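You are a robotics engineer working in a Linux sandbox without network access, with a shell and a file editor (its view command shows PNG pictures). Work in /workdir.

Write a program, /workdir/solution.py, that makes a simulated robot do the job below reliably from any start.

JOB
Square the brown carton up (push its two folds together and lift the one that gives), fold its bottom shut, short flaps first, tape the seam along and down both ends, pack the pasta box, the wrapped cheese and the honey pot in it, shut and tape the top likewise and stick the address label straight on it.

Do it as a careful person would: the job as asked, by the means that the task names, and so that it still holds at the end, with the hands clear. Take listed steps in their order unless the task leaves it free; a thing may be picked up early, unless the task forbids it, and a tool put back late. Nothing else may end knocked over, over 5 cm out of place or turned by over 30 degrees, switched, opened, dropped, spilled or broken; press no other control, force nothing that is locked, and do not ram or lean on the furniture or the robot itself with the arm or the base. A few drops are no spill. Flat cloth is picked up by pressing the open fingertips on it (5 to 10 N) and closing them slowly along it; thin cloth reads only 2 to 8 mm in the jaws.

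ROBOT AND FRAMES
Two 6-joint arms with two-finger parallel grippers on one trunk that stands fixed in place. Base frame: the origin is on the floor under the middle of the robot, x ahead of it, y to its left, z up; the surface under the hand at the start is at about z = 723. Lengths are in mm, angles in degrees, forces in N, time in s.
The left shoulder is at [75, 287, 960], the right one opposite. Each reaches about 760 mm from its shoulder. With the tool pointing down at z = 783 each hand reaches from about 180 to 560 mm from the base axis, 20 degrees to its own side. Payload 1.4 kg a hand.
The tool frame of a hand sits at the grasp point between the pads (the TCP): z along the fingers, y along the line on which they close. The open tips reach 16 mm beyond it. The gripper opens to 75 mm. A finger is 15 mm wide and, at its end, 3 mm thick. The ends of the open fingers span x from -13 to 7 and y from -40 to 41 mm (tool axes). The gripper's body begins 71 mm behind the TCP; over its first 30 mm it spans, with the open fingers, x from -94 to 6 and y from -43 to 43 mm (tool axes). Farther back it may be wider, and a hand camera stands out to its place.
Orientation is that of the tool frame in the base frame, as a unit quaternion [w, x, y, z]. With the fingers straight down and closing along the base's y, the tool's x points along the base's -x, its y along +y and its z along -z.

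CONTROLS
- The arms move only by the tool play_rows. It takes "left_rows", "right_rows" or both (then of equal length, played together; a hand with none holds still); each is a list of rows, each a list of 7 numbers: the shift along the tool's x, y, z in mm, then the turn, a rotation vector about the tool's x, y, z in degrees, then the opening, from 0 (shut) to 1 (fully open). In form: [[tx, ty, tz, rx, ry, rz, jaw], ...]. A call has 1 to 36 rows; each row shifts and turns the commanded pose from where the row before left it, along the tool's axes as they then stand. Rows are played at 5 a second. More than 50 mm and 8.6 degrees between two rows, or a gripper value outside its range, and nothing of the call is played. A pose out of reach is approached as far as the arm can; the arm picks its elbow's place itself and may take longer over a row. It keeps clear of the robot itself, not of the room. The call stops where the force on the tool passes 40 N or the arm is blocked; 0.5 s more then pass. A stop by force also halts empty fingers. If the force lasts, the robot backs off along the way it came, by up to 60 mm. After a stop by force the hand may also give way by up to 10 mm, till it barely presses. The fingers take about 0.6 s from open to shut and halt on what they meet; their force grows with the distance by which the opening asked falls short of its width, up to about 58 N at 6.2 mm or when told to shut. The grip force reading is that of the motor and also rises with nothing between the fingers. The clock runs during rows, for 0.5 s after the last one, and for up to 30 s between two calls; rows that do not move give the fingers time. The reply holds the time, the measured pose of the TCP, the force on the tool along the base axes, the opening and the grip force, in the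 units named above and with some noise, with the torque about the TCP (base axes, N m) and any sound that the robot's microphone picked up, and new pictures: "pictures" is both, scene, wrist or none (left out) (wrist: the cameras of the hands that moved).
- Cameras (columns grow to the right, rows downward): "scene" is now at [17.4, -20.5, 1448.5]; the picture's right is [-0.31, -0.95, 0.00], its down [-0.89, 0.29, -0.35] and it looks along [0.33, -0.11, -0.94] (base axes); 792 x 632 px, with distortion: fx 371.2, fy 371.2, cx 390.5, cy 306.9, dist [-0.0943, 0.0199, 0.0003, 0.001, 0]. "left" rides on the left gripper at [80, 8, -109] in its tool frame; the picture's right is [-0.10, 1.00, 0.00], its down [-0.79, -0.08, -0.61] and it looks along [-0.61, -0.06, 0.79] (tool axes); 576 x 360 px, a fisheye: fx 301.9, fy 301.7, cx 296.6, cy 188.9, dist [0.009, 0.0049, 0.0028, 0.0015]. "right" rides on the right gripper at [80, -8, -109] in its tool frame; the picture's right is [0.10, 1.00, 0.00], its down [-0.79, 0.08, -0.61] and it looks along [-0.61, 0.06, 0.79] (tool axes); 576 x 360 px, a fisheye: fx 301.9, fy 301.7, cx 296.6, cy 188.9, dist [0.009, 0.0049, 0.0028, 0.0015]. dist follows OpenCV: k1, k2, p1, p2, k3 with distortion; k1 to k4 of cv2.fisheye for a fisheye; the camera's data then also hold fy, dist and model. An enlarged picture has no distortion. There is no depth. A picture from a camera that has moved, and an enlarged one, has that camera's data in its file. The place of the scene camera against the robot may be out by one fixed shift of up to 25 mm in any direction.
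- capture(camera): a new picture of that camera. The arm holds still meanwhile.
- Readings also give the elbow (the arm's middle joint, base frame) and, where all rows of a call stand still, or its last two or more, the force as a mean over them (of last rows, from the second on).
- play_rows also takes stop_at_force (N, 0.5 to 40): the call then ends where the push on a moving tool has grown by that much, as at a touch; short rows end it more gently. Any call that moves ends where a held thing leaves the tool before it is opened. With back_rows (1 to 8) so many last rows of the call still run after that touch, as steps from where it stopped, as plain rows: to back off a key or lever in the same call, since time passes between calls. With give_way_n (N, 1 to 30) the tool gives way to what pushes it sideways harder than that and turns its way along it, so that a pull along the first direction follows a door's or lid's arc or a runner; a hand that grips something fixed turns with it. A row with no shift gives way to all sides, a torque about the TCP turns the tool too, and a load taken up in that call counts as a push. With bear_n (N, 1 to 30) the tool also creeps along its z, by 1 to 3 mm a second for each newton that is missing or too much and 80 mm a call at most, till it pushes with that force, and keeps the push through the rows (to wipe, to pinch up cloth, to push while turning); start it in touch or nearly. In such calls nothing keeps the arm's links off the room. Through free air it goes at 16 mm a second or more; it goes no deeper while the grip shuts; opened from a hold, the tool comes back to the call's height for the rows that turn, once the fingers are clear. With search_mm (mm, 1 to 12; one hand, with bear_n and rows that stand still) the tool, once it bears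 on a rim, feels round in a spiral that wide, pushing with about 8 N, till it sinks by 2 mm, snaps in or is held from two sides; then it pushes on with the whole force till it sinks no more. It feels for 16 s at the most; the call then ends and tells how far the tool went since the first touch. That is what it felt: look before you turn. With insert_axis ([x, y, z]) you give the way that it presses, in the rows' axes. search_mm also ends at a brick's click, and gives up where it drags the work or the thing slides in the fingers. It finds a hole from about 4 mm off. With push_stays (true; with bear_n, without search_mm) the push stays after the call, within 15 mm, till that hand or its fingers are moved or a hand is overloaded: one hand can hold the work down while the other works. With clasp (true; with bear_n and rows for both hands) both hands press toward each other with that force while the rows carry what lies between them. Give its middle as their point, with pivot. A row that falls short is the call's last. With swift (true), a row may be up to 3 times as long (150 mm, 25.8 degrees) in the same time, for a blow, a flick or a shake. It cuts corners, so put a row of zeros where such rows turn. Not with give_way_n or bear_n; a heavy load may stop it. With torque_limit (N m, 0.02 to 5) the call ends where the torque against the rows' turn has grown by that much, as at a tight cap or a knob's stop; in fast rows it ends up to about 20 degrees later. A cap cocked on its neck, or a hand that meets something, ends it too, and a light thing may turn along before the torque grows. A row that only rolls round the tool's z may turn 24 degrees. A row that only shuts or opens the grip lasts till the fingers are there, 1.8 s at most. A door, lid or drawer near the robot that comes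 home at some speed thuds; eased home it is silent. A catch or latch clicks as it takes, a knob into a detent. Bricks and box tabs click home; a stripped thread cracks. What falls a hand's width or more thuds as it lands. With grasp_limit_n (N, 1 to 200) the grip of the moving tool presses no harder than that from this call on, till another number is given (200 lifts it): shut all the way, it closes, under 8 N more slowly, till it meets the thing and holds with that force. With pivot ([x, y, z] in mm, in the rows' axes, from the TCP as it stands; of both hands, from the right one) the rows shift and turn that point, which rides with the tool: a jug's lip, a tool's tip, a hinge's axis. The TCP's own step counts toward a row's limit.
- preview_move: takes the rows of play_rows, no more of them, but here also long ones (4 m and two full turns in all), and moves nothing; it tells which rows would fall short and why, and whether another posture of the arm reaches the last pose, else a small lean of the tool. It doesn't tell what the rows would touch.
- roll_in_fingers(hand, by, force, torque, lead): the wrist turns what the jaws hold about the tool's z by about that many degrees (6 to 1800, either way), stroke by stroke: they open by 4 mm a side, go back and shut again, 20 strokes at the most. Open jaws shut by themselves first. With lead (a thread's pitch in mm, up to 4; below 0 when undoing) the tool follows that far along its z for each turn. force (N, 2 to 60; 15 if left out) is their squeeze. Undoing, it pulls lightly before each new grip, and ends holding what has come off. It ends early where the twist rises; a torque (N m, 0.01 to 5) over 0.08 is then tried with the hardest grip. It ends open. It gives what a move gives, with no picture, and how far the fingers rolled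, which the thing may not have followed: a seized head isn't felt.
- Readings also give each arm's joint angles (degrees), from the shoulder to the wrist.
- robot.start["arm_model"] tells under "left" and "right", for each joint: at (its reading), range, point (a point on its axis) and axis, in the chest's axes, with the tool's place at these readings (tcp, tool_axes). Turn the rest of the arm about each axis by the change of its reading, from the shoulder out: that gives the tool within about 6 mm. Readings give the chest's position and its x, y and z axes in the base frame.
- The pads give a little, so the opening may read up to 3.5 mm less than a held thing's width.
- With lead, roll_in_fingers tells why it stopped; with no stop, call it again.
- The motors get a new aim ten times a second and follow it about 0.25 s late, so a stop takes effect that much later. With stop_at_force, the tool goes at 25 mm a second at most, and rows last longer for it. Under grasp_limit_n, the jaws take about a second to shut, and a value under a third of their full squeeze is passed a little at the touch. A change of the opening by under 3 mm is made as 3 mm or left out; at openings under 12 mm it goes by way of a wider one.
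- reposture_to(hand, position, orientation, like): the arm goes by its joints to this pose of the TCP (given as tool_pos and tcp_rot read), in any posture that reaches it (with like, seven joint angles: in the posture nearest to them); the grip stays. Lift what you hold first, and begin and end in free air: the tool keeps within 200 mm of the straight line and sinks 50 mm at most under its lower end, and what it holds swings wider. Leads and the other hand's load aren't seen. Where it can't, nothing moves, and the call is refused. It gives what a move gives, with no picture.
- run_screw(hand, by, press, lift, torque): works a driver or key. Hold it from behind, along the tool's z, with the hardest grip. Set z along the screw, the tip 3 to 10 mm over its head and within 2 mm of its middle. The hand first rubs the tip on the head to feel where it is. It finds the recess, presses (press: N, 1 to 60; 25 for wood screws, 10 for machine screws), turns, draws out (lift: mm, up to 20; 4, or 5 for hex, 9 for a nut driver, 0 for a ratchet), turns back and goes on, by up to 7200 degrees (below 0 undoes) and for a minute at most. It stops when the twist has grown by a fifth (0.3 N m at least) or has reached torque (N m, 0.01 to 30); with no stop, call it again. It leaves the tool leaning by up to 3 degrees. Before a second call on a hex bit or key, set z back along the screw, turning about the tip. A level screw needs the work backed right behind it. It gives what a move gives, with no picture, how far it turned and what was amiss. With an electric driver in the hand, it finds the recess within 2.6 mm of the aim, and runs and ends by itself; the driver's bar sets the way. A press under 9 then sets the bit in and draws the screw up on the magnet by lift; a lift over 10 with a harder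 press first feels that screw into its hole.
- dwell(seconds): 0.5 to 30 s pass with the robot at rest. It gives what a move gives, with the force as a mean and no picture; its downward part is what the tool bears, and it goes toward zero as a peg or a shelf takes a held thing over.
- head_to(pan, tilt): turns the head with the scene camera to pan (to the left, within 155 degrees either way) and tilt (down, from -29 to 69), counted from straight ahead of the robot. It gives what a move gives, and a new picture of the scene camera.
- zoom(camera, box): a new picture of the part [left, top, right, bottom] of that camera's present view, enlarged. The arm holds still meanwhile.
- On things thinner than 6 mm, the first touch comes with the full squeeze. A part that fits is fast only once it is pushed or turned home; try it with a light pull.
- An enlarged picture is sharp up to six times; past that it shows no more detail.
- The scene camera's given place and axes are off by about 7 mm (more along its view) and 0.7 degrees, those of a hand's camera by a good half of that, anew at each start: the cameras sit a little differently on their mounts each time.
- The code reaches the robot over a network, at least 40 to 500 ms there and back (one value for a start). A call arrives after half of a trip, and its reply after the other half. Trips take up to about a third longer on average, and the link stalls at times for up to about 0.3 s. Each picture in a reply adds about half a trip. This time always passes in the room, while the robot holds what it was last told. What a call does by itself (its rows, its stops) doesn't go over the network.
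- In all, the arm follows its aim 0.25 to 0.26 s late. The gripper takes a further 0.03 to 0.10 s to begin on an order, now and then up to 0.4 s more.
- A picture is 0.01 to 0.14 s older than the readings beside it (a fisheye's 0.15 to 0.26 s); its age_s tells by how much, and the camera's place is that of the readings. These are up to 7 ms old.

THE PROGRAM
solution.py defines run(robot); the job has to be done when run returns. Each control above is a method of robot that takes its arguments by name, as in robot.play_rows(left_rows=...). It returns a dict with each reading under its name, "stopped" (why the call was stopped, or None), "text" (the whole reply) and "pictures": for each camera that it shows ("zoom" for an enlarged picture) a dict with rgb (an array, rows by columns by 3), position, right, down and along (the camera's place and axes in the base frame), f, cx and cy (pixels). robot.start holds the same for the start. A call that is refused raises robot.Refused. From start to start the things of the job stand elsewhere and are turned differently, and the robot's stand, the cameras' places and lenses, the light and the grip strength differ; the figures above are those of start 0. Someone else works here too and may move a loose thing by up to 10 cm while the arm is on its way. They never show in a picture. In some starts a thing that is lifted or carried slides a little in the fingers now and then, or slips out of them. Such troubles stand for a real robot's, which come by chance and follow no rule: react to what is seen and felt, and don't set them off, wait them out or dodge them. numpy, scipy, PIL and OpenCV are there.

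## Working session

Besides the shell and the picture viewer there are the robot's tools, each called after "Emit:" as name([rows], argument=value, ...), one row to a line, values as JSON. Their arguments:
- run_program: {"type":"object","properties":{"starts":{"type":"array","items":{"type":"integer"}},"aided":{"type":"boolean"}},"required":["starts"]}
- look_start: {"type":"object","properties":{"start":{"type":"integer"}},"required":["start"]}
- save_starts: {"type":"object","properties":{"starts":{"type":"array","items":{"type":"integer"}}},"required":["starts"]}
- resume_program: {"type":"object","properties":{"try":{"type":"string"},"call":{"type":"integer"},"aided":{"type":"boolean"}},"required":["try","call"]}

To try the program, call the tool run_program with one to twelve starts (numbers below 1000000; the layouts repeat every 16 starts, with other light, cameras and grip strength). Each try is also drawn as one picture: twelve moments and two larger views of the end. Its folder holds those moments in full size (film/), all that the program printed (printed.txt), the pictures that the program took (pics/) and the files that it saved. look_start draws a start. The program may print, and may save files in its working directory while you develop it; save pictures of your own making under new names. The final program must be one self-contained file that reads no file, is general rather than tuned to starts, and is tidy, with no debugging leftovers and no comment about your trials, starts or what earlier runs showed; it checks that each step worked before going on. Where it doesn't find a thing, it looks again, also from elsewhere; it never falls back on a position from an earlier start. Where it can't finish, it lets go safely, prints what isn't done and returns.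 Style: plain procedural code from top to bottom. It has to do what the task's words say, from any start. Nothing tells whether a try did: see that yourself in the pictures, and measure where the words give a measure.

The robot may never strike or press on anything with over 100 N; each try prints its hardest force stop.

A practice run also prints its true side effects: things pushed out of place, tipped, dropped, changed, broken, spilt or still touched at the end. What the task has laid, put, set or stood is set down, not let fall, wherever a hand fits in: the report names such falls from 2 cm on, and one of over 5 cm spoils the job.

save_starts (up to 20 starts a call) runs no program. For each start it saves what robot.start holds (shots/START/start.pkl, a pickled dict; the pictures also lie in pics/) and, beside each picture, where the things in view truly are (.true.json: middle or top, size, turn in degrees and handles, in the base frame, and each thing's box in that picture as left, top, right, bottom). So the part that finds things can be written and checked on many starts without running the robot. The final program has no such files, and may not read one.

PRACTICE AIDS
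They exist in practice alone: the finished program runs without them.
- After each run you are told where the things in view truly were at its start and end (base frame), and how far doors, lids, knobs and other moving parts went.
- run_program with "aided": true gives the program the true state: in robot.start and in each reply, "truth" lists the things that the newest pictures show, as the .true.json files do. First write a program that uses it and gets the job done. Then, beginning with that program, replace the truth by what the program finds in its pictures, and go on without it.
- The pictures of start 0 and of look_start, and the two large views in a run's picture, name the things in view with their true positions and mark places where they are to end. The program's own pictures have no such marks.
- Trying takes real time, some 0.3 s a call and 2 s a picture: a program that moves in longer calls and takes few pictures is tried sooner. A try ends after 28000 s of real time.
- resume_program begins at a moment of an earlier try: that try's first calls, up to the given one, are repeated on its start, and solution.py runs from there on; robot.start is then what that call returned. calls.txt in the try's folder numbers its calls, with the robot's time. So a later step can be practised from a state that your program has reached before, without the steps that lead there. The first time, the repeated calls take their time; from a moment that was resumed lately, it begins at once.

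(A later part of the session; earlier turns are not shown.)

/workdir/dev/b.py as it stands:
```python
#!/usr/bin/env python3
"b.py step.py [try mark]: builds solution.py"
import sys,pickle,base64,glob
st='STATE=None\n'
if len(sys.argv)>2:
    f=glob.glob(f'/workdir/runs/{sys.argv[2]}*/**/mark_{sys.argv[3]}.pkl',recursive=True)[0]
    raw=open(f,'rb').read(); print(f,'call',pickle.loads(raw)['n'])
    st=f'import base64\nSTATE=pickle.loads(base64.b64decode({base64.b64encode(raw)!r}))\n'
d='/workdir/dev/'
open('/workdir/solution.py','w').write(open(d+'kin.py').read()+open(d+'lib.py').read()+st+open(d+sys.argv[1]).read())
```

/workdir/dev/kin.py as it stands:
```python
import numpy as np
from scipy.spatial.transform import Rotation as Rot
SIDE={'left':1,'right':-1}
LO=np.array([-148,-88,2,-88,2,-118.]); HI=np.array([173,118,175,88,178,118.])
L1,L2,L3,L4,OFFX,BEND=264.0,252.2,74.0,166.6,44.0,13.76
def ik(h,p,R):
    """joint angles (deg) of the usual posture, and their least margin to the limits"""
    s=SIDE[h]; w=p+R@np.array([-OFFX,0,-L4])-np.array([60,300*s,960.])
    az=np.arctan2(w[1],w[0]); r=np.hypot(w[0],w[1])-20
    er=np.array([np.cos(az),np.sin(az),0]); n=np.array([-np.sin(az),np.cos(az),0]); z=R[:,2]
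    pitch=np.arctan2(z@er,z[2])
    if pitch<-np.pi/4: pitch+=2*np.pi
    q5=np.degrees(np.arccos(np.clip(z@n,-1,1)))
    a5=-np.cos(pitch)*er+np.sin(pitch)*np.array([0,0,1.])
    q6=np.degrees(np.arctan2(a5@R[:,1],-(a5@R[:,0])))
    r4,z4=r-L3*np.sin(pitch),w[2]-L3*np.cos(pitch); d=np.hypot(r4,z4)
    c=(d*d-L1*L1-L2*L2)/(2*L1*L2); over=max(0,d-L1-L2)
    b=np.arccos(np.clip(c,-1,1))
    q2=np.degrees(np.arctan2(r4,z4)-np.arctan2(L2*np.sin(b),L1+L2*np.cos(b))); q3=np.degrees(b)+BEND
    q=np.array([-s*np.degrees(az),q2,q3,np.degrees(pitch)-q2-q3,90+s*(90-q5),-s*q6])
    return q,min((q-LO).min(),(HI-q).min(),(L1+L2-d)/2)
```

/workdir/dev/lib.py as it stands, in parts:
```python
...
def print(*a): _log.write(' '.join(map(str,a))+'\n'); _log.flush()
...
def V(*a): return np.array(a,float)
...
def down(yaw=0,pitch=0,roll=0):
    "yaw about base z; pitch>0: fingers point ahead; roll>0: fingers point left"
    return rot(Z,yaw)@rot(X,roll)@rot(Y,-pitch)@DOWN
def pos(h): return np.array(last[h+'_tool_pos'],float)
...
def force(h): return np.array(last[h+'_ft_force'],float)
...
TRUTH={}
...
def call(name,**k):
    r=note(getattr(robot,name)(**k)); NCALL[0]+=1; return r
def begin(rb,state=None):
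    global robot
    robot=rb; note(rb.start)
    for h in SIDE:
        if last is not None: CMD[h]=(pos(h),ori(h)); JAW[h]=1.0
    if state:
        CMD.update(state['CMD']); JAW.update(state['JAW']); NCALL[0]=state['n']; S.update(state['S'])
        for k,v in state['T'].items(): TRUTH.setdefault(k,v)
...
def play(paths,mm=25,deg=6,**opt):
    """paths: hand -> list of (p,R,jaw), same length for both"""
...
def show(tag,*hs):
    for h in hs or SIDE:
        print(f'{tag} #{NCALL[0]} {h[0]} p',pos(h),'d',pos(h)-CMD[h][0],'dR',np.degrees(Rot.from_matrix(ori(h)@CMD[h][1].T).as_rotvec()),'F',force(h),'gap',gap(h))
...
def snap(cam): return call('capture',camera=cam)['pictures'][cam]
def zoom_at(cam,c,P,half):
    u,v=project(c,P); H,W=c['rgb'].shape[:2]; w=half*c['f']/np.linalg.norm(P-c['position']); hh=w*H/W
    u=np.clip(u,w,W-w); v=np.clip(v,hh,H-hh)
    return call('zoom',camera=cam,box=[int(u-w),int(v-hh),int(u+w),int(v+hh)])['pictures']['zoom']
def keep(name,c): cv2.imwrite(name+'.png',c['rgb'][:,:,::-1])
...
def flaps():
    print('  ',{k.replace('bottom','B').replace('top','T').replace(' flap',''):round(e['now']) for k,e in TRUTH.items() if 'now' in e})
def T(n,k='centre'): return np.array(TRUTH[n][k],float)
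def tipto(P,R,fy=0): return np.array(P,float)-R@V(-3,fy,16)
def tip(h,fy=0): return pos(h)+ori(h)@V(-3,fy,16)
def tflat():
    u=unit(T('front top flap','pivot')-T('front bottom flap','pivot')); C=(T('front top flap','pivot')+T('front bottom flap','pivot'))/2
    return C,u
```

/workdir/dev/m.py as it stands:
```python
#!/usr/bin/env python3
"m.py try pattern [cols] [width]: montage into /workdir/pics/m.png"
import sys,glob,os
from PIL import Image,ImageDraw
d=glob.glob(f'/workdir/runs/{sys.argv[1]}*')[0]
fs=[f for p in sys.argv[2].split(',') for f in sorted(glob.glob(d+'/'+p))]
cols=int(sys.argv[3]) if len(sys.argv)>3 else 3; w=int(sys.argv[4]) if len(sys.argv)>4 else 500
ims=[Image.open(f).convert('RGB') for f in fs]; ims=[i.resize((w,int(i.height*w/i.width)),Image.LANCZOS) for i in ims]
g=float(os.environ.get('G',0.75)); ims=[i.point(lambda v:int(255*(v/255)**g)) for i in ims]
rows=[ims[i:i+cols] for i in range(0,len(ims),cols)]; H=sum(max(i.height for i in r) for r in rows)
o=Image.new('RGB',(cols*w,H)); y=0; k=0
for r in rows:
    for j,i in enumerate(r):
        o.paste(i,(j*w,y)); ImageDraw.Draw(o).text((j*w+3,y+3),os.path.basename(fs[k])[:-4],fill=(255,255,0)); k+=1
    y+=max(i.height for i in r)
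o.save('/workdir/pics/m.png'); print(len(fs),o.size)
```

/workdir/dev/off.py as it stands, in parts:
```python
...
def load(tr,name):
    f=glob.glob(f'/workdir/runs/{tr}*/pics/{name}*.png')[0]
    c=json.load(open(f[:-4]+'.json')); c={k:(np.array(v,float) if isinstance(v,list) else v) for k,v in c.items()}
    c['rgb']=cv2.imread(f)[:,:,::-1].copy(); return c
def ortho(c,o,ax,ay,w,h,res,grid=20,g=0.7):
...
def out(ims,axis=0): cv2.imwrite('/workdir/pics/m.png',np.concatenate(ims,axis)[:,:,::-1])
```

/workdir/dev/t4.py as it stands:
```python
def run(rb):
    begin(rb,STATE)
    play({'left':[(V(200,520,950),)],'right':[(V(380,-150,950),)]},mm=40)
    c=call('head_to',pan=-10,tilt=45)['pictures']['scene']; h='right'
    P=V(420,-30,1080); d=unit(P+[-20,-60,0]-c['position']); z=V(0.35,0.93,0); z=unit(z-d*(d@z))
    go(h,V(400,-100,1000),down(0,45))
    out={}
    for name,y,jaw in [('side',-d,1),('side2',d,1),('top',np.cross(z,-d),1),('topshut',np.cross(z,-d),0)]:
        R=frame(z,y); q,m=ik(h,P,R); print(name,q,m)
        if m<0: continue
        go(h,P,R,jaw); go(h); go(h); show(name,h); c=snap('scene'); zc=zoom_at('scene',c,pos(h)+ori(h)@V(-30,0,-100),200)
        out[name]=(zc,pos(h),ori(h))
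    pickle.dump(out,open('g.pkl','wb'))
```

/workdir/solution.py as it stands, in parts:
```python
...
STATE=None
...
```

View /workdir/pics/m.png

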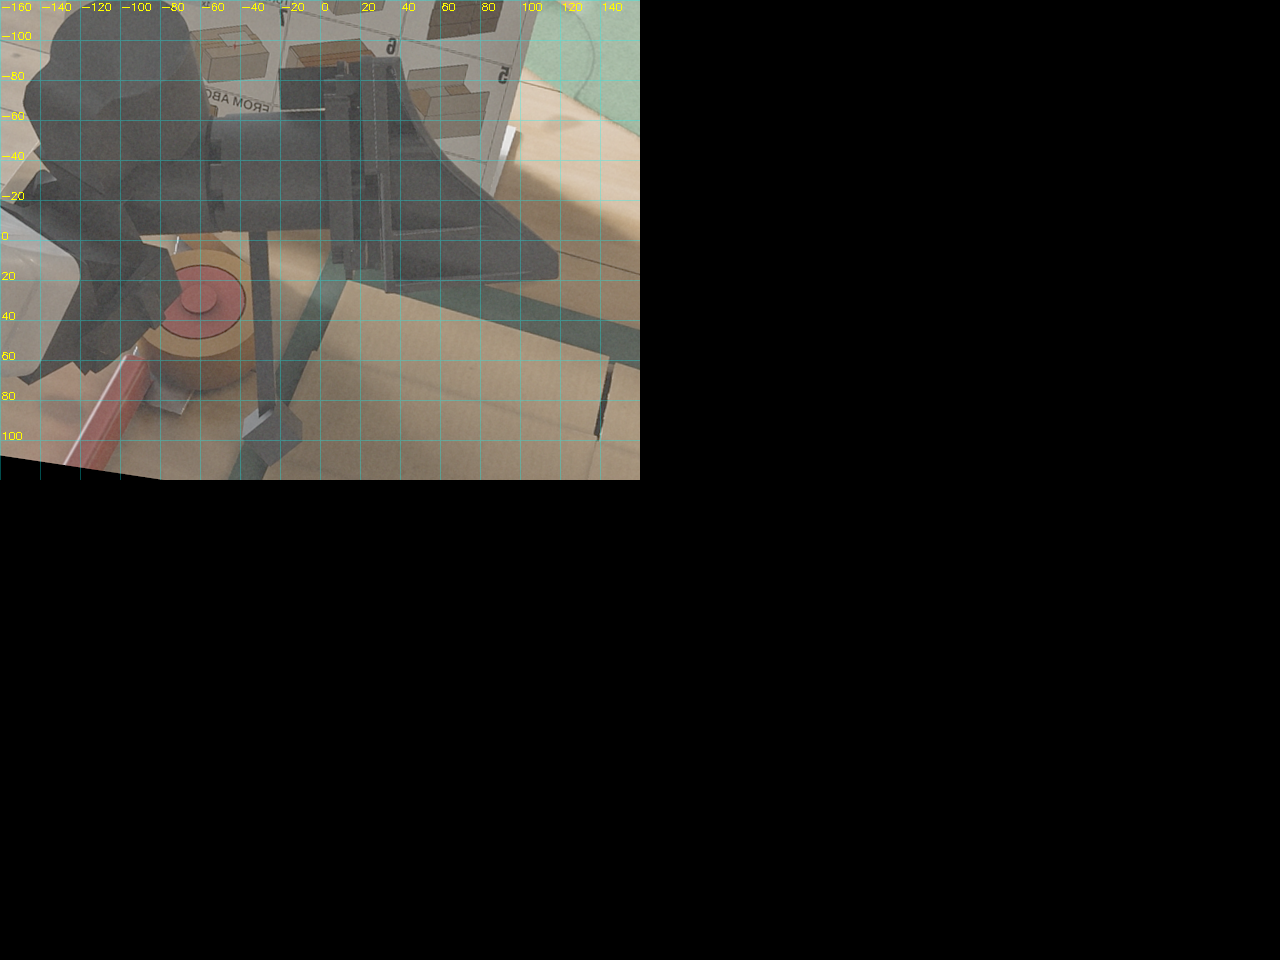

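```bash
cd /workdir/dev; sed -i "s/for name,y,jaw in .*/for name,y,jaw in [('top',np.cross(z,d),1),('topshut',np.cross(z,d),0)]:/" t4.py; ./b.py t4.py
```

```text
(no output)
```

Emit:
run_program(starts=[9], aided=true)

```text
start 9: the program ran to its end; ended at 17 s after 13 calls; force stops 0; side effects: none; picture: runs/008_start9/film.png
truly, at the start (base frame, mm): brown carton middle [466.0, 163.0, 725.0], turned -81.0 degrees; pasta box middle [534.0, 461.0, 750.0], turned 21.0 degrees; brown carton inside top [422.0, 156.0, 806.0], turned -81.0 degrees; wrapped cheese middle [392.0, 469.0, 740.0], turned 20.0 degrees; honey pot middle [387.0, -392.0, 751.0], turned -165.0 degrees; address label middle [647.0, 389.0, 795.0], turned -94.0 degrees; brown carton back bottom flap middle [401.0, -10.0, 734.0], turned to 0.0 degrees (shut 90.0, open 0.0); brown carton front bottom flap middle [376.0, 148.0, 725.0], turned to 0.0 degrees (shut 90.0, open 0.0); brown carton left bottom flap middle [373.0, 188.0, 731.0], turned to 0.0 degrees (shut 90.0, open 0.0); brown carton back wall middle [492.0, 5.0, 734.0], turned to 178.0 degrees (shut 90.0, open 0.0); brown carton left wall middle [459.0, 202.0, 731.0], turned to 2.0 degrees (shut 90.0, open 0.0); brown carton left top flap middle [546.0, 217.0, 731.0], turned to 0.0 degrees (shut 90.0, open 0.0); brown carton back top flap middle [582.0, 20.0, 734.0], turned to 0.0 degrees (shut 90.0, open 0.0); brown carton front top flap middle [556.0, 178.0, 725.0], turned to 0.0 degrees (shut 90.0, open 0.0); red tape gun middle [528.0, -228.0, 749.0], turned 1.0 degrees; label feeder middle [673.0, 388.0, 757.0], turned -94.0 degrees
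truly, at the end (base frame, mm): brown carton middle [466.0, 163.0, 725.0], turned -81.0 degrees; pasta box middle [534.0, 461.0, 750.0], turned 21.0 degrees; brown carton inside top [422.0, 156.0, 806.0], turned -81.0 degrees; wrapped cheese middle [392.0, 469.0, 740.0], turned 20.0 degrees; honey pot middle [387.0, -392.0, 751.0], turned -165.0 degrees; address label middle [647.0, 389.0, 795.0], turned -94.0 degrees; brown carton back bottom flap middle [401.0, -10.0, 734.0], turned to 0.0 degrees (shut 90.0, open 0.0); brown carton back wall middle [492.0, 5.0, 734.0], turned to 178.0 degrees (shut 90.0, open 0.0); brown carton back top flap middle [582.0, 20.0, 734.0], turned to 0.0 degrees (shut 90.0, open 0.0); brown carton front bottom flap middle [376.0, 148.0, 725.0], turned to 0.0 degrees (shut 90.0, open 0.0); red tape gun middle [528.0, -228.0, 749.0], turned 1.0 degrees; brown carton left bottom flap middle [373.0, 188.0, 731.0], turned to 0.0 degrees (shut 90.0, open 0.0); brown carton left wall middle [459.0, 202.0, 731.0], turned to 2.0 degrees (shut 90.0, open 0.0); brown carton front top flap middle [556.0, 178.0, 725.0], turned to 0.0 degrees (shut 90.0, open 0.0); brown carton left top flap middle [546.0, 217.0, 731.0], turned to 0.0 degrees (shut 90.0, open 0.0)
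truly, parts that move: brown carton back bottom flap turns from 90 (shut) to 0 (open) degrees: 0 at the start, 0 to 0 on the way, 0 at the end; brown carton front bottom flap turns from 90 (shut) to 0 (open) degrees: 0 at the start, 0 to 0 on the way, 0 at the end; brown carton left bottom flap turns from 90 (shut) to 0 (open) degrees: 0 at the start, 0 to 0 on the way, 0 at the end; brown carton back wall turns from 90 (shut) to 0 (open) degrees: 178 at the start, 178 to 178 on the way, 178 at the end; brown carton left wall turns from 90 (shut) to 0 (open) degrees: 2 at the start, 2 to 2 on the way, 2 at the end; brown carton left top flap turns from 90 (shut) to 0 (open) degrees: 0 at the start, 0 to 0 on the way, 0 at the end; brown carton back top flap turns from 90 (shut) to 0 (open) degrees: 0 at the start, 0 to 0 on the way, 0 at the end; brown carton front top flap turns from 90 (shut) to 0 (open) degrees: 0 at the start, 0 to 0 on the way, 0 at the end
```

```bash
cd /workdir; cat runs/008*/log.txt; python3 - <<'E'
exec(open('/workdir/dev/off.py').read())
o=pickle.load(open(glob.glob('/workdir/runs/008*/g.pkl')[0],'rb'))
ims=[]
for k,(c,p,R) in o.items():
    ims.append(ortho(c,p+R@V(-10,0,-100),R[:,2],R[:,1],320,200,0.45,g=0.5))
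out(ims,1)
E
```

```text
top [ 22.4  -0.3 135.7 -52.2  39.5 -35.3] 35.77436685574622
top #6 r p [ 420.2  -31.4 1075.9] d [ 0.2 -1.4 -4.1] dR [ 0.1  1.1 -0.5] F [-5.1 -1.3  0.6] gap 74.9
topshut [ 22.4  -0.3 135.7 -52.2  39.5 -35.3] 35.77436685574622
topshut #11 r p [ 420.5  -31.5 1077.5] d [ 0.5 -1.5 -2.5] dR [ 0.   0.6 -0.3] F [-0.3  1.  -0.8] gap 0.0
```

View /workdir/pics/m.png

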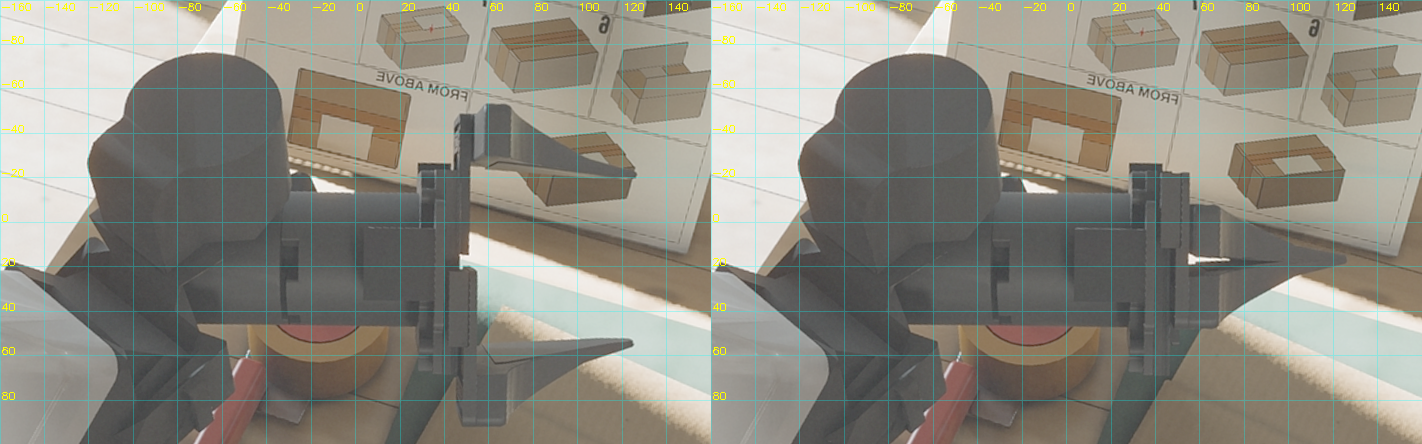

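```bash
cd /workdir/dev
cat > t3.py <<'E'
def run(rb):
    begin(rb,STATE)
    C,u=tflat(); v=np.cross(Z,u); C[2]=723; yaw=np.degrees(np.arctan2(u[1],u[0]))
    call('head_to',pan=0,tilt=60)
    def L(a,z,r=0): R=down(yaw,10,-r); return (tipto(C+v*a+Z*z,R),R,0)
    def Rr(a,z,r=10): R=down(yaw,10,r); return (tipto(C+v*a+Z*z,R),R,0)
    play({'left':[L(135,120),L(135,20)],'right':[Rr(-292,120),Rr(-292,20)]}); show('above')
    play({'left':[L(135,-4)],'right':[Rr(-292,-3)]},mm=8); show('down'); print(tip('left'),tip('right'))
    play({'left':[L(119,-4)],'right':[Rr(-279,-2)]},mm=5); show('push'); flaps(); print(tflat())
    for k,(th,r,rl,rr) in enumerate([(10,156,0,12),(20,154,0,15),(35,150,0,25),(50,145,5,35),(70,140,20,40),(90,140,35,45),(100,140,45,45)]):
        t=np.radians(th); sh=-110*(1-np.cos(t))
        play({'left':[L(120+sh+rl/10,-4,rl)],'right':[Rr(sh-120-r*np.cos(t)-6*np.sin(t),r*np.sin(t),rr)]},mm=10); show(f'th{th}'); flaps(); print(tflat())
        if k in (1,3,5): keep(f'b{k}',snap('scene'))
    play({'right':[Rr(sh-190,150,45)]},mm=10); flaps(); call('dwell',seconds=3); flaps(); keep('c',snap('scene'))
    call('dwell',seconds=10); flaps()
E
./b.py t3.py
```

```text
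(no output)
```

Emit:
run_program(starts=[8], aided=true)

```text
start 8: the program ran to its end; ended at 34 s after 18 calls; force stops 2, the hardest at 49 N; side effects: none; picture: runs/009_start8/film.png
truly, at the start (base frame, mm): pasta box middle [392.0, 477.0, 750.0], turned -6.0 degrees; brown carton inside top [460.0, 115.0, 806.0], turned -90.0 degrees; wrapped cheese middle [414.0, 325.0, 740.0], turned -175.0 degrees; honey pot middle [376.0, -453.0, 751.0], turned 50.0 degrees; address label middle [630.0, 350.0, 795.0], turned -90.0 degrees; brown carton left bottom flap middle [418.0, 155.0, 731.0], turned to 0.0 degrees (shut 90.0, open 0.0); brown carton back bottom flap middle [414.0, -45.0, 734.0], turned to 0.0 degrees (shut 90.0, open 0.0); brown carton front bottom flap middle [414.0, 115.0, 725.0], turned to 0.0 degrees (shut 90.0, open 0.0); brown carton left wall middle [505.0, 155.0, 731.0], turned to 2.0 degrees (shut 90.0, open 0.0); brown carton back wall middle [505.0, -45.0, 734.0], turned to 178.0 degrees (shut 90.0, open 0.0); brown carton left top flap middle [592.0, 155.0, 731.0], turned to 0.0 degrees (shut 90.0, open 0.0); brown carton front top flap middle [596.0, 115.0, 725.0], turned to 0.0 degrees (shut 90.0, open 0.0); label feeder middle [656.0, 350.0, 757.0], turned -90.0 degrees; brown carton back top flap middle [596.0, -45.0, 734.0], turned to 0.0 degrees (shut 90.0, open 0.0); red tape gun middle [509.0, -270.0, 749.0], turned 0.0 degrees
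truly, at the end (base frame, mm): pasta box middle [392.0, 477.0, 750.0], turned -6.0 degrees; brown carton inside top [462.0, 89.0, 806.0], turned -90.0 degrees; wrapped cheese middle [414.0, 325.0, 740.0], turned -175.0 degrees; honey pot middle [376.0, -453.0, 751.0], turned 50.0 degrees; address label middle [630.0, 350.0, 795.0], turned -90.0 degrees; brown carton left wall middle [507.0, 129.0, 731.0], turned to 2.0 degrees (shut 90.0, open 0.0); brown carton left bottom flap middle [419.0, 129.0, 731.0], turned to 0.0 degrees (shut 90.0, open 0.0); brown carton left top flap middle [594.0, 130.0, 731.0], turned to 0.0 degrees (shut 90.0, open 0.0); red tape gun middle [509.0, -270.0, 749.0], turned 0.0 degrees; brown carton front bottom flap middle [416.0, 88.0, 725.0], turned to 0.0 degrees (shut 90.0, open 0.0); brown carton front top flap middle [598.0, 89.0, 725.0], turned to 0.0 degrees (shut 90.0, open 0.0); brown carton right wall middle [508.0, -111.0, 728.0], turned to 2.0 degrees (shut 90.0, open 0.0); brown carton right bottom flap middle [421.0, -112.0, 728.0], turned to -0.0 degrees (shut 90.0, open 0.0); label feeder middle [656.0, 350.0, 757.0], turned -90.0 degrees; brown carton back wall middle [508.0, -71.0, 734.0], turned to 178.0 degrees (shut 90.0, open 0.0); brown carton back bottom flap middle [416.0, -71.0, 734.0], turned to 0.0 degrees (shut 90.0, open 0.0)
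truly, parts that move: brown carton left bottom flap turns from 90 (shut) to 0 (open) degrees: 0 at the start, 0 to 0 on the way, 0 at the end; brown carton back bottom flap turns from 90 (shut) to 0 (open) degrees: 0 at the start, 0 to 0 on the way, 0 at the end; brown carton front bottom flap turns from 90 (shut) to 0 (open) degrees: 0 at the start, 0 to 0 on the way, 0 at the end; brown carton left wall turns from 90 (shut) to 0 (open) degrees: 2 at the start, 2 to 2 on the way, 2 at the end; brown carton back wall turns from 90 (shut) to 0 (open) degrees: 178 at the start, 178 to 178 on the way, 178 at the end; brown carton left top flap turns from 90 (shut) to 0 (open) degrees: 0 at the start, 0 to 0 on the way, 0 at the end; brown carton front top flap turns from 90 (shut) to 0 (open) degrees: 0 at the start, 0 to 0 on the way, 0 at the end; brown carton back top flap turns from 90 (shut) to 0 (open) degrees: 0 at the start, 0 to 0 on the way, 0 at the end
```

```bash
cd /workdir; cat runs/009*/log.txt | sed -e "s/'left B.*'left wall/lw/" -e 's/array//g'; dev/m.py 009 '[abc]*.png' 2 600
```

```text
above #2 l p [496.9 248.4 761. ] d [-2.4 -1.6  2.8] dR [-0.   0.9  0.3] F [-0.4 -0.7  1.2] gap 0.0
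above #2 r p [ 496.  -182.2  760.4] d [-3.3 -2.6  2.4] dR [-0.6  0.7 -0.5] F [0.2 0.  2.8] gap 0.0
down #3 l p [498.  248.5 737. ] d [-1.3 -1.5  2.8] dR [-0.   0.5  0.3] F [-2.3 -0.5  3.3] gap 0.0
down #3 r p [ 498.1 -181.4  738.3] d [-1.2 -1.8  3.3] dR [-0.4  0.3 -0.4] F [-3.8 -0.5  3.5] gap 0.0
[503.6 248.5 721.7] [ 503.8 -178.9  723.3]
push #4 l p [497.6 243.4 737.1] d [-1.7  9.4  2.9] dR [ 2.1  0.5 -0.6] F [-3.7  3.4  5.3] gap 0.0
push #4 r p [ 497.5 -174.1  738. ] d [-1.8 -7.5  2. ] dR [-2.  -0.   0.4] F [-7.9 -4.8  5.6] gap 0.0
   {lw': 2, 'back wall': 178, 'left T': 0, 'front T': 0, 'back T': 0}
(([505., 115., 725.]), ([1., 0., 0.]))
th10 #5 l p [497.5 243.3 737.2] d [-1.8 10.   3. ] dR [ 2.1  0.6 -0.7] F [3.4 3.1 6.1] gap 0.0
th10 #5 r p [ 500.5 -166.2  761.5] d [ 1.2 -1.7 -3.5] dR [-0.6 -0.4  0.3] F [ 1.3 -0.5 -4.3] gap 0.0
   {lw': 2, 'back wall': 178, 'left T': 0, 'front T': 0, 'back T': 0}
(([505.5, 118.5, 725. ]), ([1., 0., 0.]))
th20 #6 l p [497.3 242.5 737.7] d [-2.  14.1  3.5] dR [ 3.3  0.4 -1. ] F [-5.8  5.5  6.3] gap 0.0
th20 #6 r p [ 500.5 -162.2  787.5] d [ 1.2  0.1 -2.9] dR [-0.7 -0.6  0.4] F [ 1.1  0.7 -4.1] gap 0.0
   {lw': 2, 'back wall': 178, 'left T': 0, 'front T': 0, 'back T': 0}
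(([505.5, 118.5, 725. ]), ([1., 0., 0.]))
th35 #8 l p [498.4 231.5 737.3] d [-0.9 16.4  3.1] dR [ 3.6  0.4 -0.9] F [-7.3  7.9  7. ] gap 0.0
th35 #8 r p [ 502.6 -158.4  820.7] d [ 3.3 -0.8 -2.1] dR [-0.9 -0.5 -0.2] F [ 7.6  0.5 -1.8] gap 0.0
   {lw': 2, 'back wall': 178, 'left T': 0, 'front T': 0, 'back T': 0}
(([505.5, 113. , 725. ]), ([1., 0., 0.]))
th50 #9 l p [498.4 225.  737.1] d [-0.9 27.5  2.9] dR [ 7.6 -0.  -0.9] F [-4.1  8.8  7.4] gap 0.0
th50 #9 r p [ 498.1 -152.   843.5] d [-1.2 -1.2 -3.1] dR [-1.   0.5  0.1] F [ 8.3  1.5 -1.8] gap 0.0
   {lw': 2, 'back wall': 178, 'left T': 0, 'front T': 0, 'back T': 0}
(([506.5, 107.5, 725. ]), ([1., 0., 0.]))
th70 #11 l p [497.3 223.8 734.4] d [-2.  54.   1.1] dR [15.1 -0.   0.5] F [ 0.8 17.8 23.1] gap 0.0
th70 #11 r p [ 498.5 -142.9  861.6] d [-0.8 -2.2 -4.6] dR [-1.1  0.1  0.5] F [ 0.8  0.1 -3.7] gap 0.0
   {lw': 2, 'back wall': 178, 'left T': 0, 'front T': 0, 'back T': 0}
(([506.5, 107.5, 725. ]), ([1., 0., 0.]))
  TEXT 12 stops so far: 1, the hardest at 49 N | stopped in row 4 (left hand): the force on the tool passed its limit at 49 N (the readings are from after the stop); the commanded pose is now the measured one
th90 #12 l p [497.7 226.  735.3] d [0. 0. 0.] dR [0. 0. 0.] F [-6.8  3.9 12.5] gap 0.0
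th90 #12 r p [ 497.9 -136.9  866.3] d [0. 0. 0.] dR [0. 0. 0.] F [-3.1  0.  -1.9] gap 0.0
   {lw': 2, 'back wall': 178, 'left T': 0, 'front T': 0, 'back T': 0}
(([507.,  89., 725.]), ([1., 0., 0.]))
  TEXT 14 stops so far: 2, the hardest at 49 N | stopped in row 8 (left hand): the force on the tool passed its limit at 47 N (the readings are from after the stop); the commanded pose is now the measured one
th100 #14 l p [497.8 226.5 734.7] d [0. 0. 0.] dR [0. 0. 0.] F [ 0.4  5.6 13.7] gap 1.0
th100 #14 r p [ 498.3 -136.1  866.7] d [0. 0. 0.] dR [0. 0. 0.] F [ 0.2 -0.9  0.5] gap 0.0
   {lw': 2, 'back wall': 178, 'left T': 0, 'front T': 0, 'back T': 0}
(([507.,  89., 725.]), ([1., 0., 0.]))
  TEXT 15 stops so far: 2, the hardest at 49 N
   {lw': 2, 'back wall': 178, 'left T': 0, 'front T': 0, 'back T': 0}
   {lw': 2, 'back wall': 178, 'left T': 0, 'front T': 0, 'back T': 0}
   {lw': 2, 'back wall': 178, 'left T': 0, 'front T': 0, 'back T': 0}
4 (1200, 956)
```

View /workdir/pics/m.png

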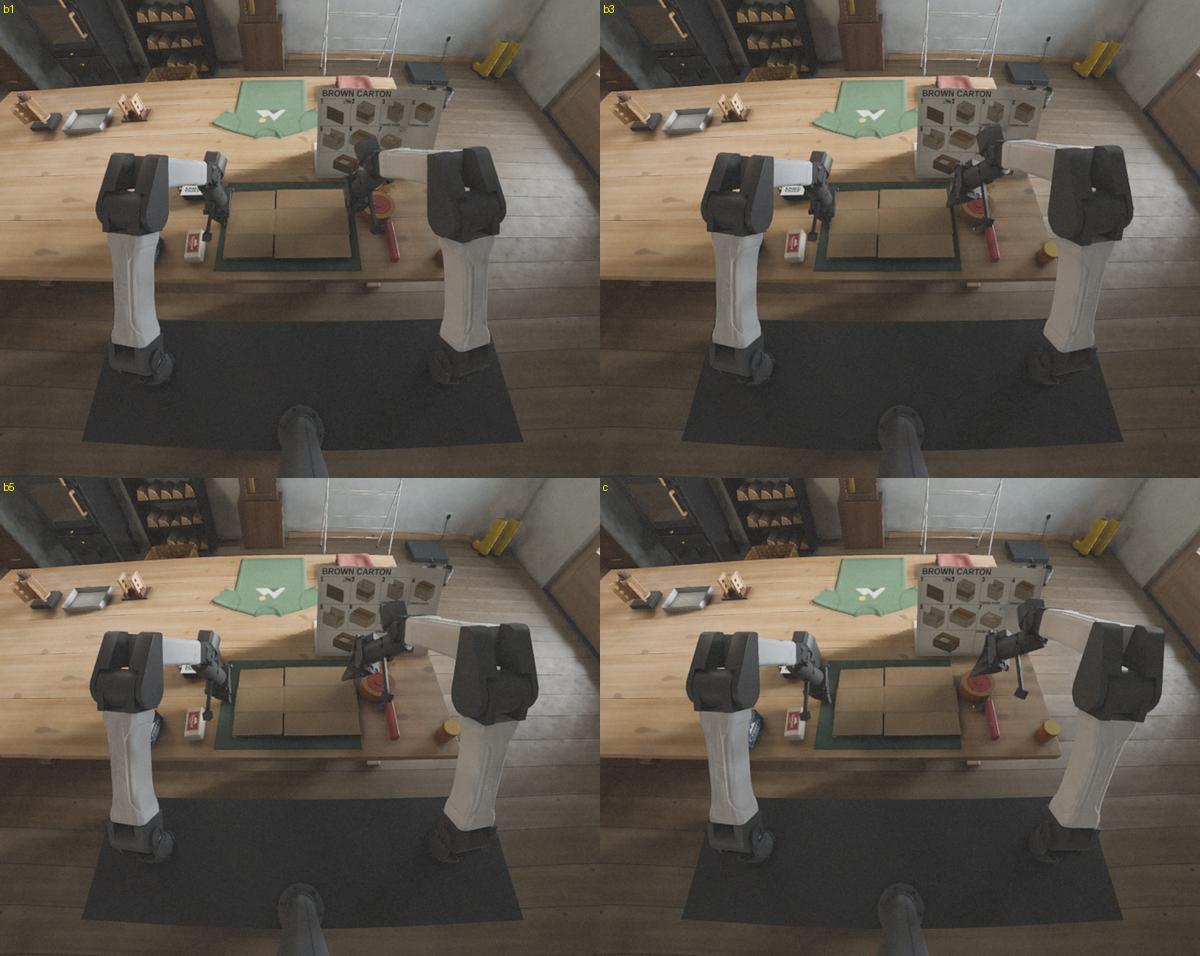

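```bash
cd /workdir/dev
cat >> lib.py <<'E'
def walls():
    return {k.replace('bottom','B').replace('top','T').replace(' flap',''):round(e['now']) for k,e in TRUTH.items() if 'now' in e}
def lw(): return round(TRUTH['left wall']['now']) if 'left wall' in TRUTH else None
E
cat > t3.py <<'E'
def run(rb):
    begin(rb,STATE)
    C,u=tflat(); v=np.cross(Z,u); C[2]=723; yaw=np.degrees(np.arctan2(u[1],u[0]))
    call('head_to',pan=0,tilt=60)
    def L(a,z,r=0): R=down(yaw,10,-r); return (tipto(C+v*a+Z*z,R),R,0)
    def Rr(a,z,r=10): R=down(yaw,10,r); return (tipto(C+v*a+Z*z,R),R,0)
    play({'left':[L(135,120),L(135,15)],'right':[Rr(-292,120),Rr(-292,15)]})
    play({'left':[L(135,-6)],'right':[Rr(-292,0)]},mm=8); show('down'); print(tip('left'),tip('right'))
    play({'right':[Rr(-255,0)]},mm=5); show('push'); print(lw(),tflat()[0])
    for k,(th,r,rl,rr) in enumerate([(10,138,0,12),(20,140,0,15),(35,140,0,25),(50,140,5,35),(70,140,20,40),(90,140,35,45),(105,140,50,45)]):
        t=np.radians(th); sh=10
        play({'left':[L(135,-6,rl)],'right':[Rr(sh-120-r*np.cos(t)-6*np.sin(t),r*np.sin(t),rr)]},mm=10); show(f'th{th}'); print(lw(),tflat()[0])
        if k in (1,3,5): keep(f'b{k}',snap('scene'))
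    play({'right':[Rr(sh-190,150,45)]},mm=10); print(lw()); call('dwell',seconds=3); print(lw()); keep('c',snap('scene'))
    call('dwell',seconds=10); flaps()
E
./b.py t3.py
```

```text
(no output)
```

Emit:
run_program(starts=[10], aided=true)

```text
start 10: the program ran to its end; ended at 36 s after 18 calls; force stops 2, the hardest at 40 N; side effects: parcel right is still touched; parcel left is still touched; parcel pasta is still touched; picture: runs/010_start10/film.png
truly, at the start (base frame, mm): pasta box middle [517.0, 396.0, 750.0], turned 133.0 degrees; brown carton inside top [407.0, 114.0, 806.0], turned -91.0 degrees; wrapped cheese middle [321.0, 364.0, 740.0], turned 144.0 degrees; honey pot middle [398.0, -456.0, 751.0], turned 46.0 degrees; address label middle [665.0, 279.0, 795.0], turned -112.0 degrees; brown carton back bottom flap middle [356.0, -45.0, 734.0], turned to 0.0 degrees (shut 90.0, open 0.0); brown carton front bottom flap middle [360.0, 115.0, 725.0], turned to 0.0 degrees (shut 90.0, open 0.0); brown carton back wall middle [448.0, -47.0, 734.0], turned to 178.0 degrees (shut 90.0, open 0.0); brown carton left bottom flap middle [365.0, 155.0, 731.0], turned to 0.0 degrees (shut 90.0, open 0.0); brown carton left wall middle [452.0, 153.0, 731.0], turned to 2.0 degrees (shut 90.0, open 0.0); brown carton back top flap middle [539.0, -50.0, 734.0], turned to 0.0 degrees (shut 90.0, open 0.0); brown carton front top flap middle [543.0, 110.0, 725.0], turned to 0.0 degrees (shut 90.0, open 0.0); brown carton left top flap middle [540.0, 150.0, 731.0], turned to 0.0 degrees (shut 90.0, open 0.0); red tape gun middle [443.0, -330.0, 749.0], turned 4.0 degrees
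truly, at the end (base frame, mm): pasta box middle [520.0, 395.0, 750.0], turned 132.0 degrees; brown carton inside top [417.0, 203.0, 852.0], turned -90.0 degrees; wrapped cheese middle [321.0, 364.0, 740.0], turned 144.0 degrees; honey pot middle [398.0, -456.0, 751.0], turned 46.0 degrees; address label middle [665.0, 279.0, 795.0], turned -112.0 degrees; brown carton right wall middle [457.0, -13.0, 862.0], turned to 2.1 degrees (shut 90.0, open 0.0); brown carton left wall middle [458.0, 207.0, 765.0], turned to 2.1 degrees (shut 90.0, open 0.0); brown carton right bottom flap middle [369.0, -11.0, 866.0], turned to -0.0 degrees (shut 90.0, open 0.0); brown carton back wall middle [457.0, 26.0, 851.0], turned to 177.9 degrees (shut 90.0, open 0.0); brown carton left bottom flap middle [371.0, 209.0, 769.0], turned to 0.0 degrees (shut 90.0, open 0.0); brown carton left top flap middle [545.0, 205.0, 761.0], turned to -0.2 degrees (shut 90.0, open 0.0); brown carton back bottom flap middle [366.0, 29.0, 855.0], turned to 0.0 degrees (shut 90.0, open 0.0); brown carton front bottom flap middle [366.0, 170.0, 780.0], turned to 0.0 degrees (shut 90.0, open 0.0); brown carton back top flap middle [548.0, 24.0, 847.0], turned to 0.0 degrees (shut 90.0, open 0.0); brown carton front top flap middle [549.0, 166.0, 772.0], turned to 0.6 degrees (shut 90.0, open 0.0); label feeder middle [689.0, 269.0, 757.0], turned -112.0 degrees
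truly, parts that move: brown carton back bottom flap turns from 90 (shut) to 0 (open) degrees: 0 at the start, 0 to 0 on the way, 0 at the end; brown carton front bottom flap turns from 90 (shut) to 0 (open) degrees: 0 at the start, 0 to 0 on the way, 0 at the end; brown carton back wall turns from 90 (shut) to 0 (open) degrees: 178 at the start, 177.9 to 178 on the way, 177.9 at the end; brown carton left bottom flap turns from 90 (shut) to 0 (open) degrees: 0 at the start, 0 to 0 on the way, 0 at the end; brown carton left wall turns from 90 (shut) to 0 (open) degrees: 2 at the start, 2 to 2.1 on the way, 2.1 at the end; brown carton back top flap turns from 90 (shut) to 0 (open) degrees: 0 at the start, 0 to 0 on the way, 0 at the end; brown carton front top flap turns from 90 (shut) to 0 (open) degrees: 0 at the start, 0 to 0.6 on the way, 0.6 at the end; brown carton left top flap turns from 90 (shut) to 0 (open) degrees: 0 at the start, -0.2 to 0 on the way, -0.2 at the end
```

```bash
cd /workdir; cat runs/010*/log.txt; dev/m.py 010 '[abc]*.png' 2 600
```

```text
down #3 l p [448.2 247.8 734. ] d [-1.6  0.2  1.8] dR [-0.2  0.2 -0.4] F [-0.8  0.1  3.2] gap 0.0
down #3 r p [ 434.5 -182.6  739.8] d [-2.5 -0.8  1.8] dR [-0.6  0.3 -0.3] F [-1.3  0.1  5.3] gap 0.0
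[453.9 247.5 718.7] [ 440.2 -180.3  724.7]
push #4 l p [448.8 247.2 733.6] d [-1.  -0.4  1.4] dR [-0.2  0.1 -0.4] F [-0.4  0.3  2.7] gap 0.0
push #4 r p [ 435.  -167.9  739.7] d [ -3.1 -23.    1.7] dR [-5.9  0.5  1.3] F [ -6.1 -12.1   9.4] gap 0.0
2 [451.5 112.5 725. ]
th10 #5 l p [449.4 250.8 733.5] d [-0.4  3.2  1.3] dR [ 0.9  0.  -0.2] F [-1.1  1.6  3.9] gap 0.0
th10 #5 r p [ 438.5 -149.   757.8] d [  0.2 -11.7  -4.1] dR [-3.5 -0.4  0.4] F [ 5.7 -2.  -3.5] gap 0.0
2 [453. 127. 729.]
th20 #6 l p [449.4 250.8 733.5] d [-0.4  3.2  1.3] dR [ 0.9  0.  -0.2] F [-0.8  0.9  4.3] gap 0.0
th20 #6 r p [ 439.1 -148.4  781.6] d [  0.7 -13.6  -4. ] dR [-3.8 -0.6  0.1] F [ 5.8 -1.5 -4.2] gap 0.0
2 [453. 127. 736.]
th35 #8 l p [449.2 251.3 733.4] d [-0.6  3.7  1.2] dR [ 1.   0.  -0.2] F [-1.2  0.7  3.4] gap 0.0
th35 #8 r p [ 438.7 -145.   807.5] d [ -0.1 -23.2  -9.6] dR [-7.3 -0.4 -0.6] F [ 7.8 -4.7 -1.4] gap 0.0
2 [453.  128.  744.5]
th50 #9 l p [450.3 259.5 733.6] d [ 0.5 10.6  1.4] dR [2.9 0.1 0.5] F [4.  2.6 4.7] gap 0.0
th50 #9 r p [ 437.6 -132.6  825.2] d [ -1.8 -32.  -17.5] dR [-10.8   0.1  -0.8] F [  6.1 -10.8   1. ] gap 0.0
2 [453.5 137.5 749.5]
th70 #11 l p [451.1 271.4 732.9] d [ 1.2 18.6  1.6] dR [5.6 0.2 0.7] F [-7.5  7.8 14.8] gap 0.0
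th70 #11 r p [ 440.9 -112.1  837. ] d [  0.3 -51.5 -29.2] dR [-15.4  -0.7  -1.5] F [ -0.7 -27.    0.9] gap 0.0
2 [455.5 151.5 753.5]
  TEXT 12 stops so far: 1, the hardest at 40 N | stopped in row 5 (right hand): the force on the tool passed its limit at 40 N (the readings are from after the stop); the commanded pose is now the measured one
th90 #12 l p [452.2 274.6 734.1] d [0. 0. 0.] dR [0. 0. 0.] F [4.3 4.8 3. ] gap 0.0
th90 #12 r p [ 439.9 -118.8  826.7] d [0. 0. 0.] dR [0. 0. 0.] F [ 4.5 -4.5  0.1] gap 0.0
2 [455.  152.5 749.5]
  TEXT 14 stops so far: 2, the hardest at 40 N | stopped in row 12 (right hand): the force on the tool passed its limit at 40 N (the readings are from after the stop); the commanded pose is now the measured one
th105 #14 l p [454.4 281.1 733.7] d [0. 0. 0.] dR [0. 0. 0.] F [1.8 7.8 4.9] gap 0.0
th105 #14 r p [ 433.7 -112.3  823.5] d [0. 0. 0.] dR [0. 0. 0.] F [ 4.7 -2.  -0.6] gap 0.0
2 [453.5 157.  749. ]
  TEXT 15 stops so far: 2, the hardest at 40 N
2
2
   {'back B': 0, 'front B': 0, 'back wall': 178, 'left B': 0, 'left wall': 2, 'back T': 0, 'front T': 1, 'left T': 0, 'right wall': 2, 'right B': 0, 'right T': 0}
4 (1200, 956)
```

View /workdir/pics/m.png

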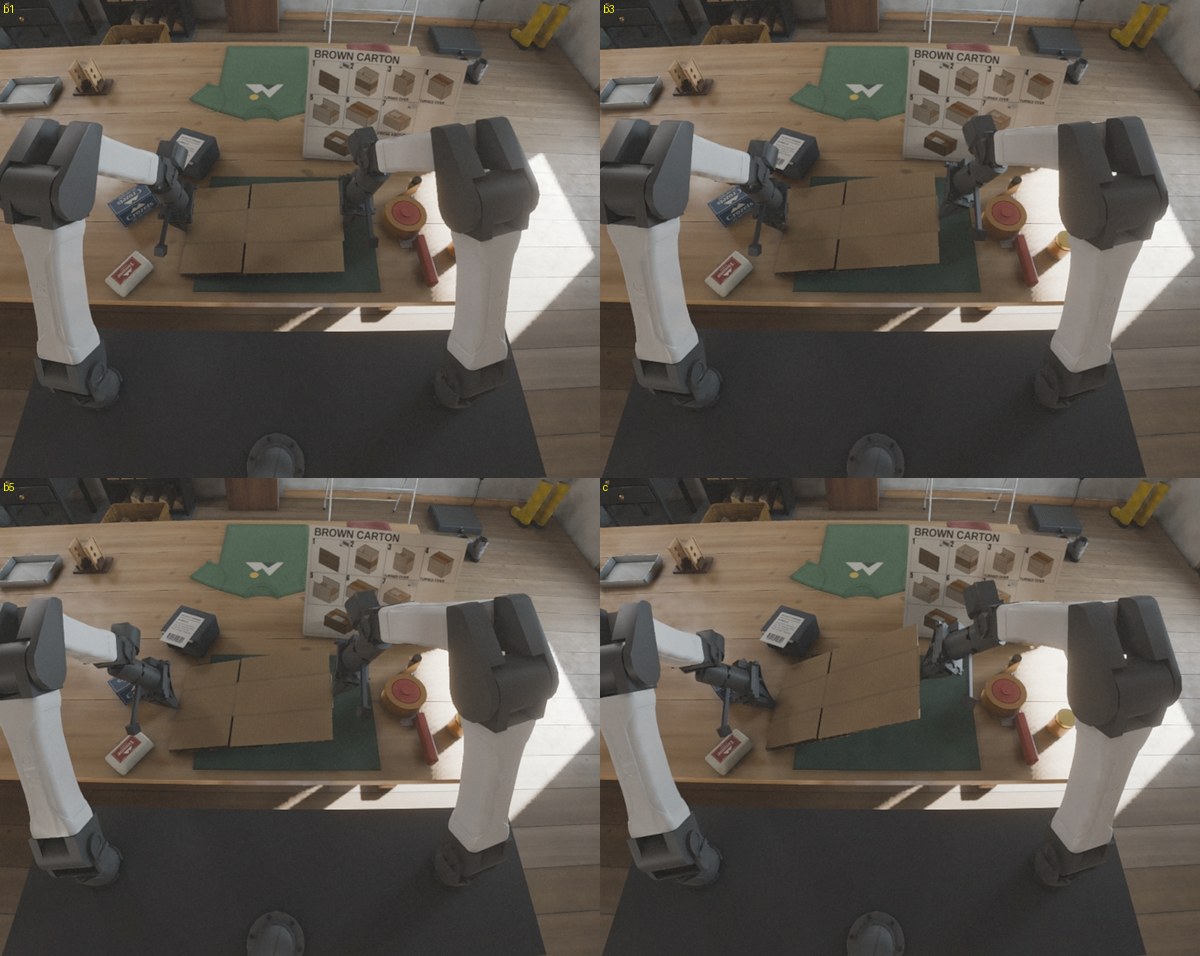

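```bash
cd /workdir/dev
cat >> lib.py <<'E'
def settle(tg,n=2,mask=V(1,1,1),gain=1.0):
    "tg: hand -> wanted TCP place; corrects the command by what the readings lack"
    for i in range(n):
        e={h:(tg[h]-pos(h))*mask for h in tg}
        if max(np.abs(x).max() for x in e.values())<0.7: break
        play({h:[(CMD[h][0]+gain*e[h],)] for h in tg})
def lw(): return TRUTH['left wall']['now'] if 'left wall' in TRUTH else None
E
cat > t5.py <<'E'
def run(rb):
    begin(rb,STATE)
    call('head_to',pan=0,tilt=60)
    for k,(rl,rr,hl,hr) in enumerate([(30,30,1.5,1.5),(30,30,2,9),(30,5,2,4),(30,30,3.5,7)]):
        C,u=tflat(); v=np.cross(Z,u); C[2]=723; yaw=np.degrees(np.arctan2(u[1],u[0]))
        def L(a,z): R=down(yaw,0,-rl); return (tipto(C+v*a+Z*z,R),R,0)
        def Rr(a,z): R=down(yaw,0,rr); return (tipto(C+v*a+Z*z,R),R,0)
        play({'left':[L(132,60),L(132,15)],'right':[Rr(-290,60),Rr(-290,15)]})
        play({'left':[L(132,-14)],'right':[Rr(-290,-10)]},mm=8); zl,zr=tip('left')[2]-720,tip('right')[2]-723; print('trial',k,'touch',zl,zr,force('left'),force('right'))
        play({'left':[L(132,zl+hl+3)],'right':[Rr(-290,zr+hr+3)]},mm=8)
        settle({'left':L(132,zl+hl)[0],'right':Rr(-290,zr+hr)[0]},3,Z); print(tip('left'),tip('right'))
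        for i in range(6):
            d=12 if i else 16
            r=play({'left':[(CMD['left'][0]-v*d,)],'right':[(CMD['right'][0]+v*d,)]},mm=4)
            print(i,'tips',tip('left'),tip('right'),'F',force('left'),force('right'),'ang',lw(),tflat()[0],T('back wall')[2])
            if r['stopped'] or lw()>20 or abs(force('right')[1])>30: break
        keep(f'a{k}',zoom_at('scene',snap('scene'),C-v*80,280))
        if lw()>20: break
        play({'left':[L(140,10),L(140,60)],'right':[Rr(-295,10),Rr(-295,60)]})
E
./b.py t5.py
```

```text
(no output)
```

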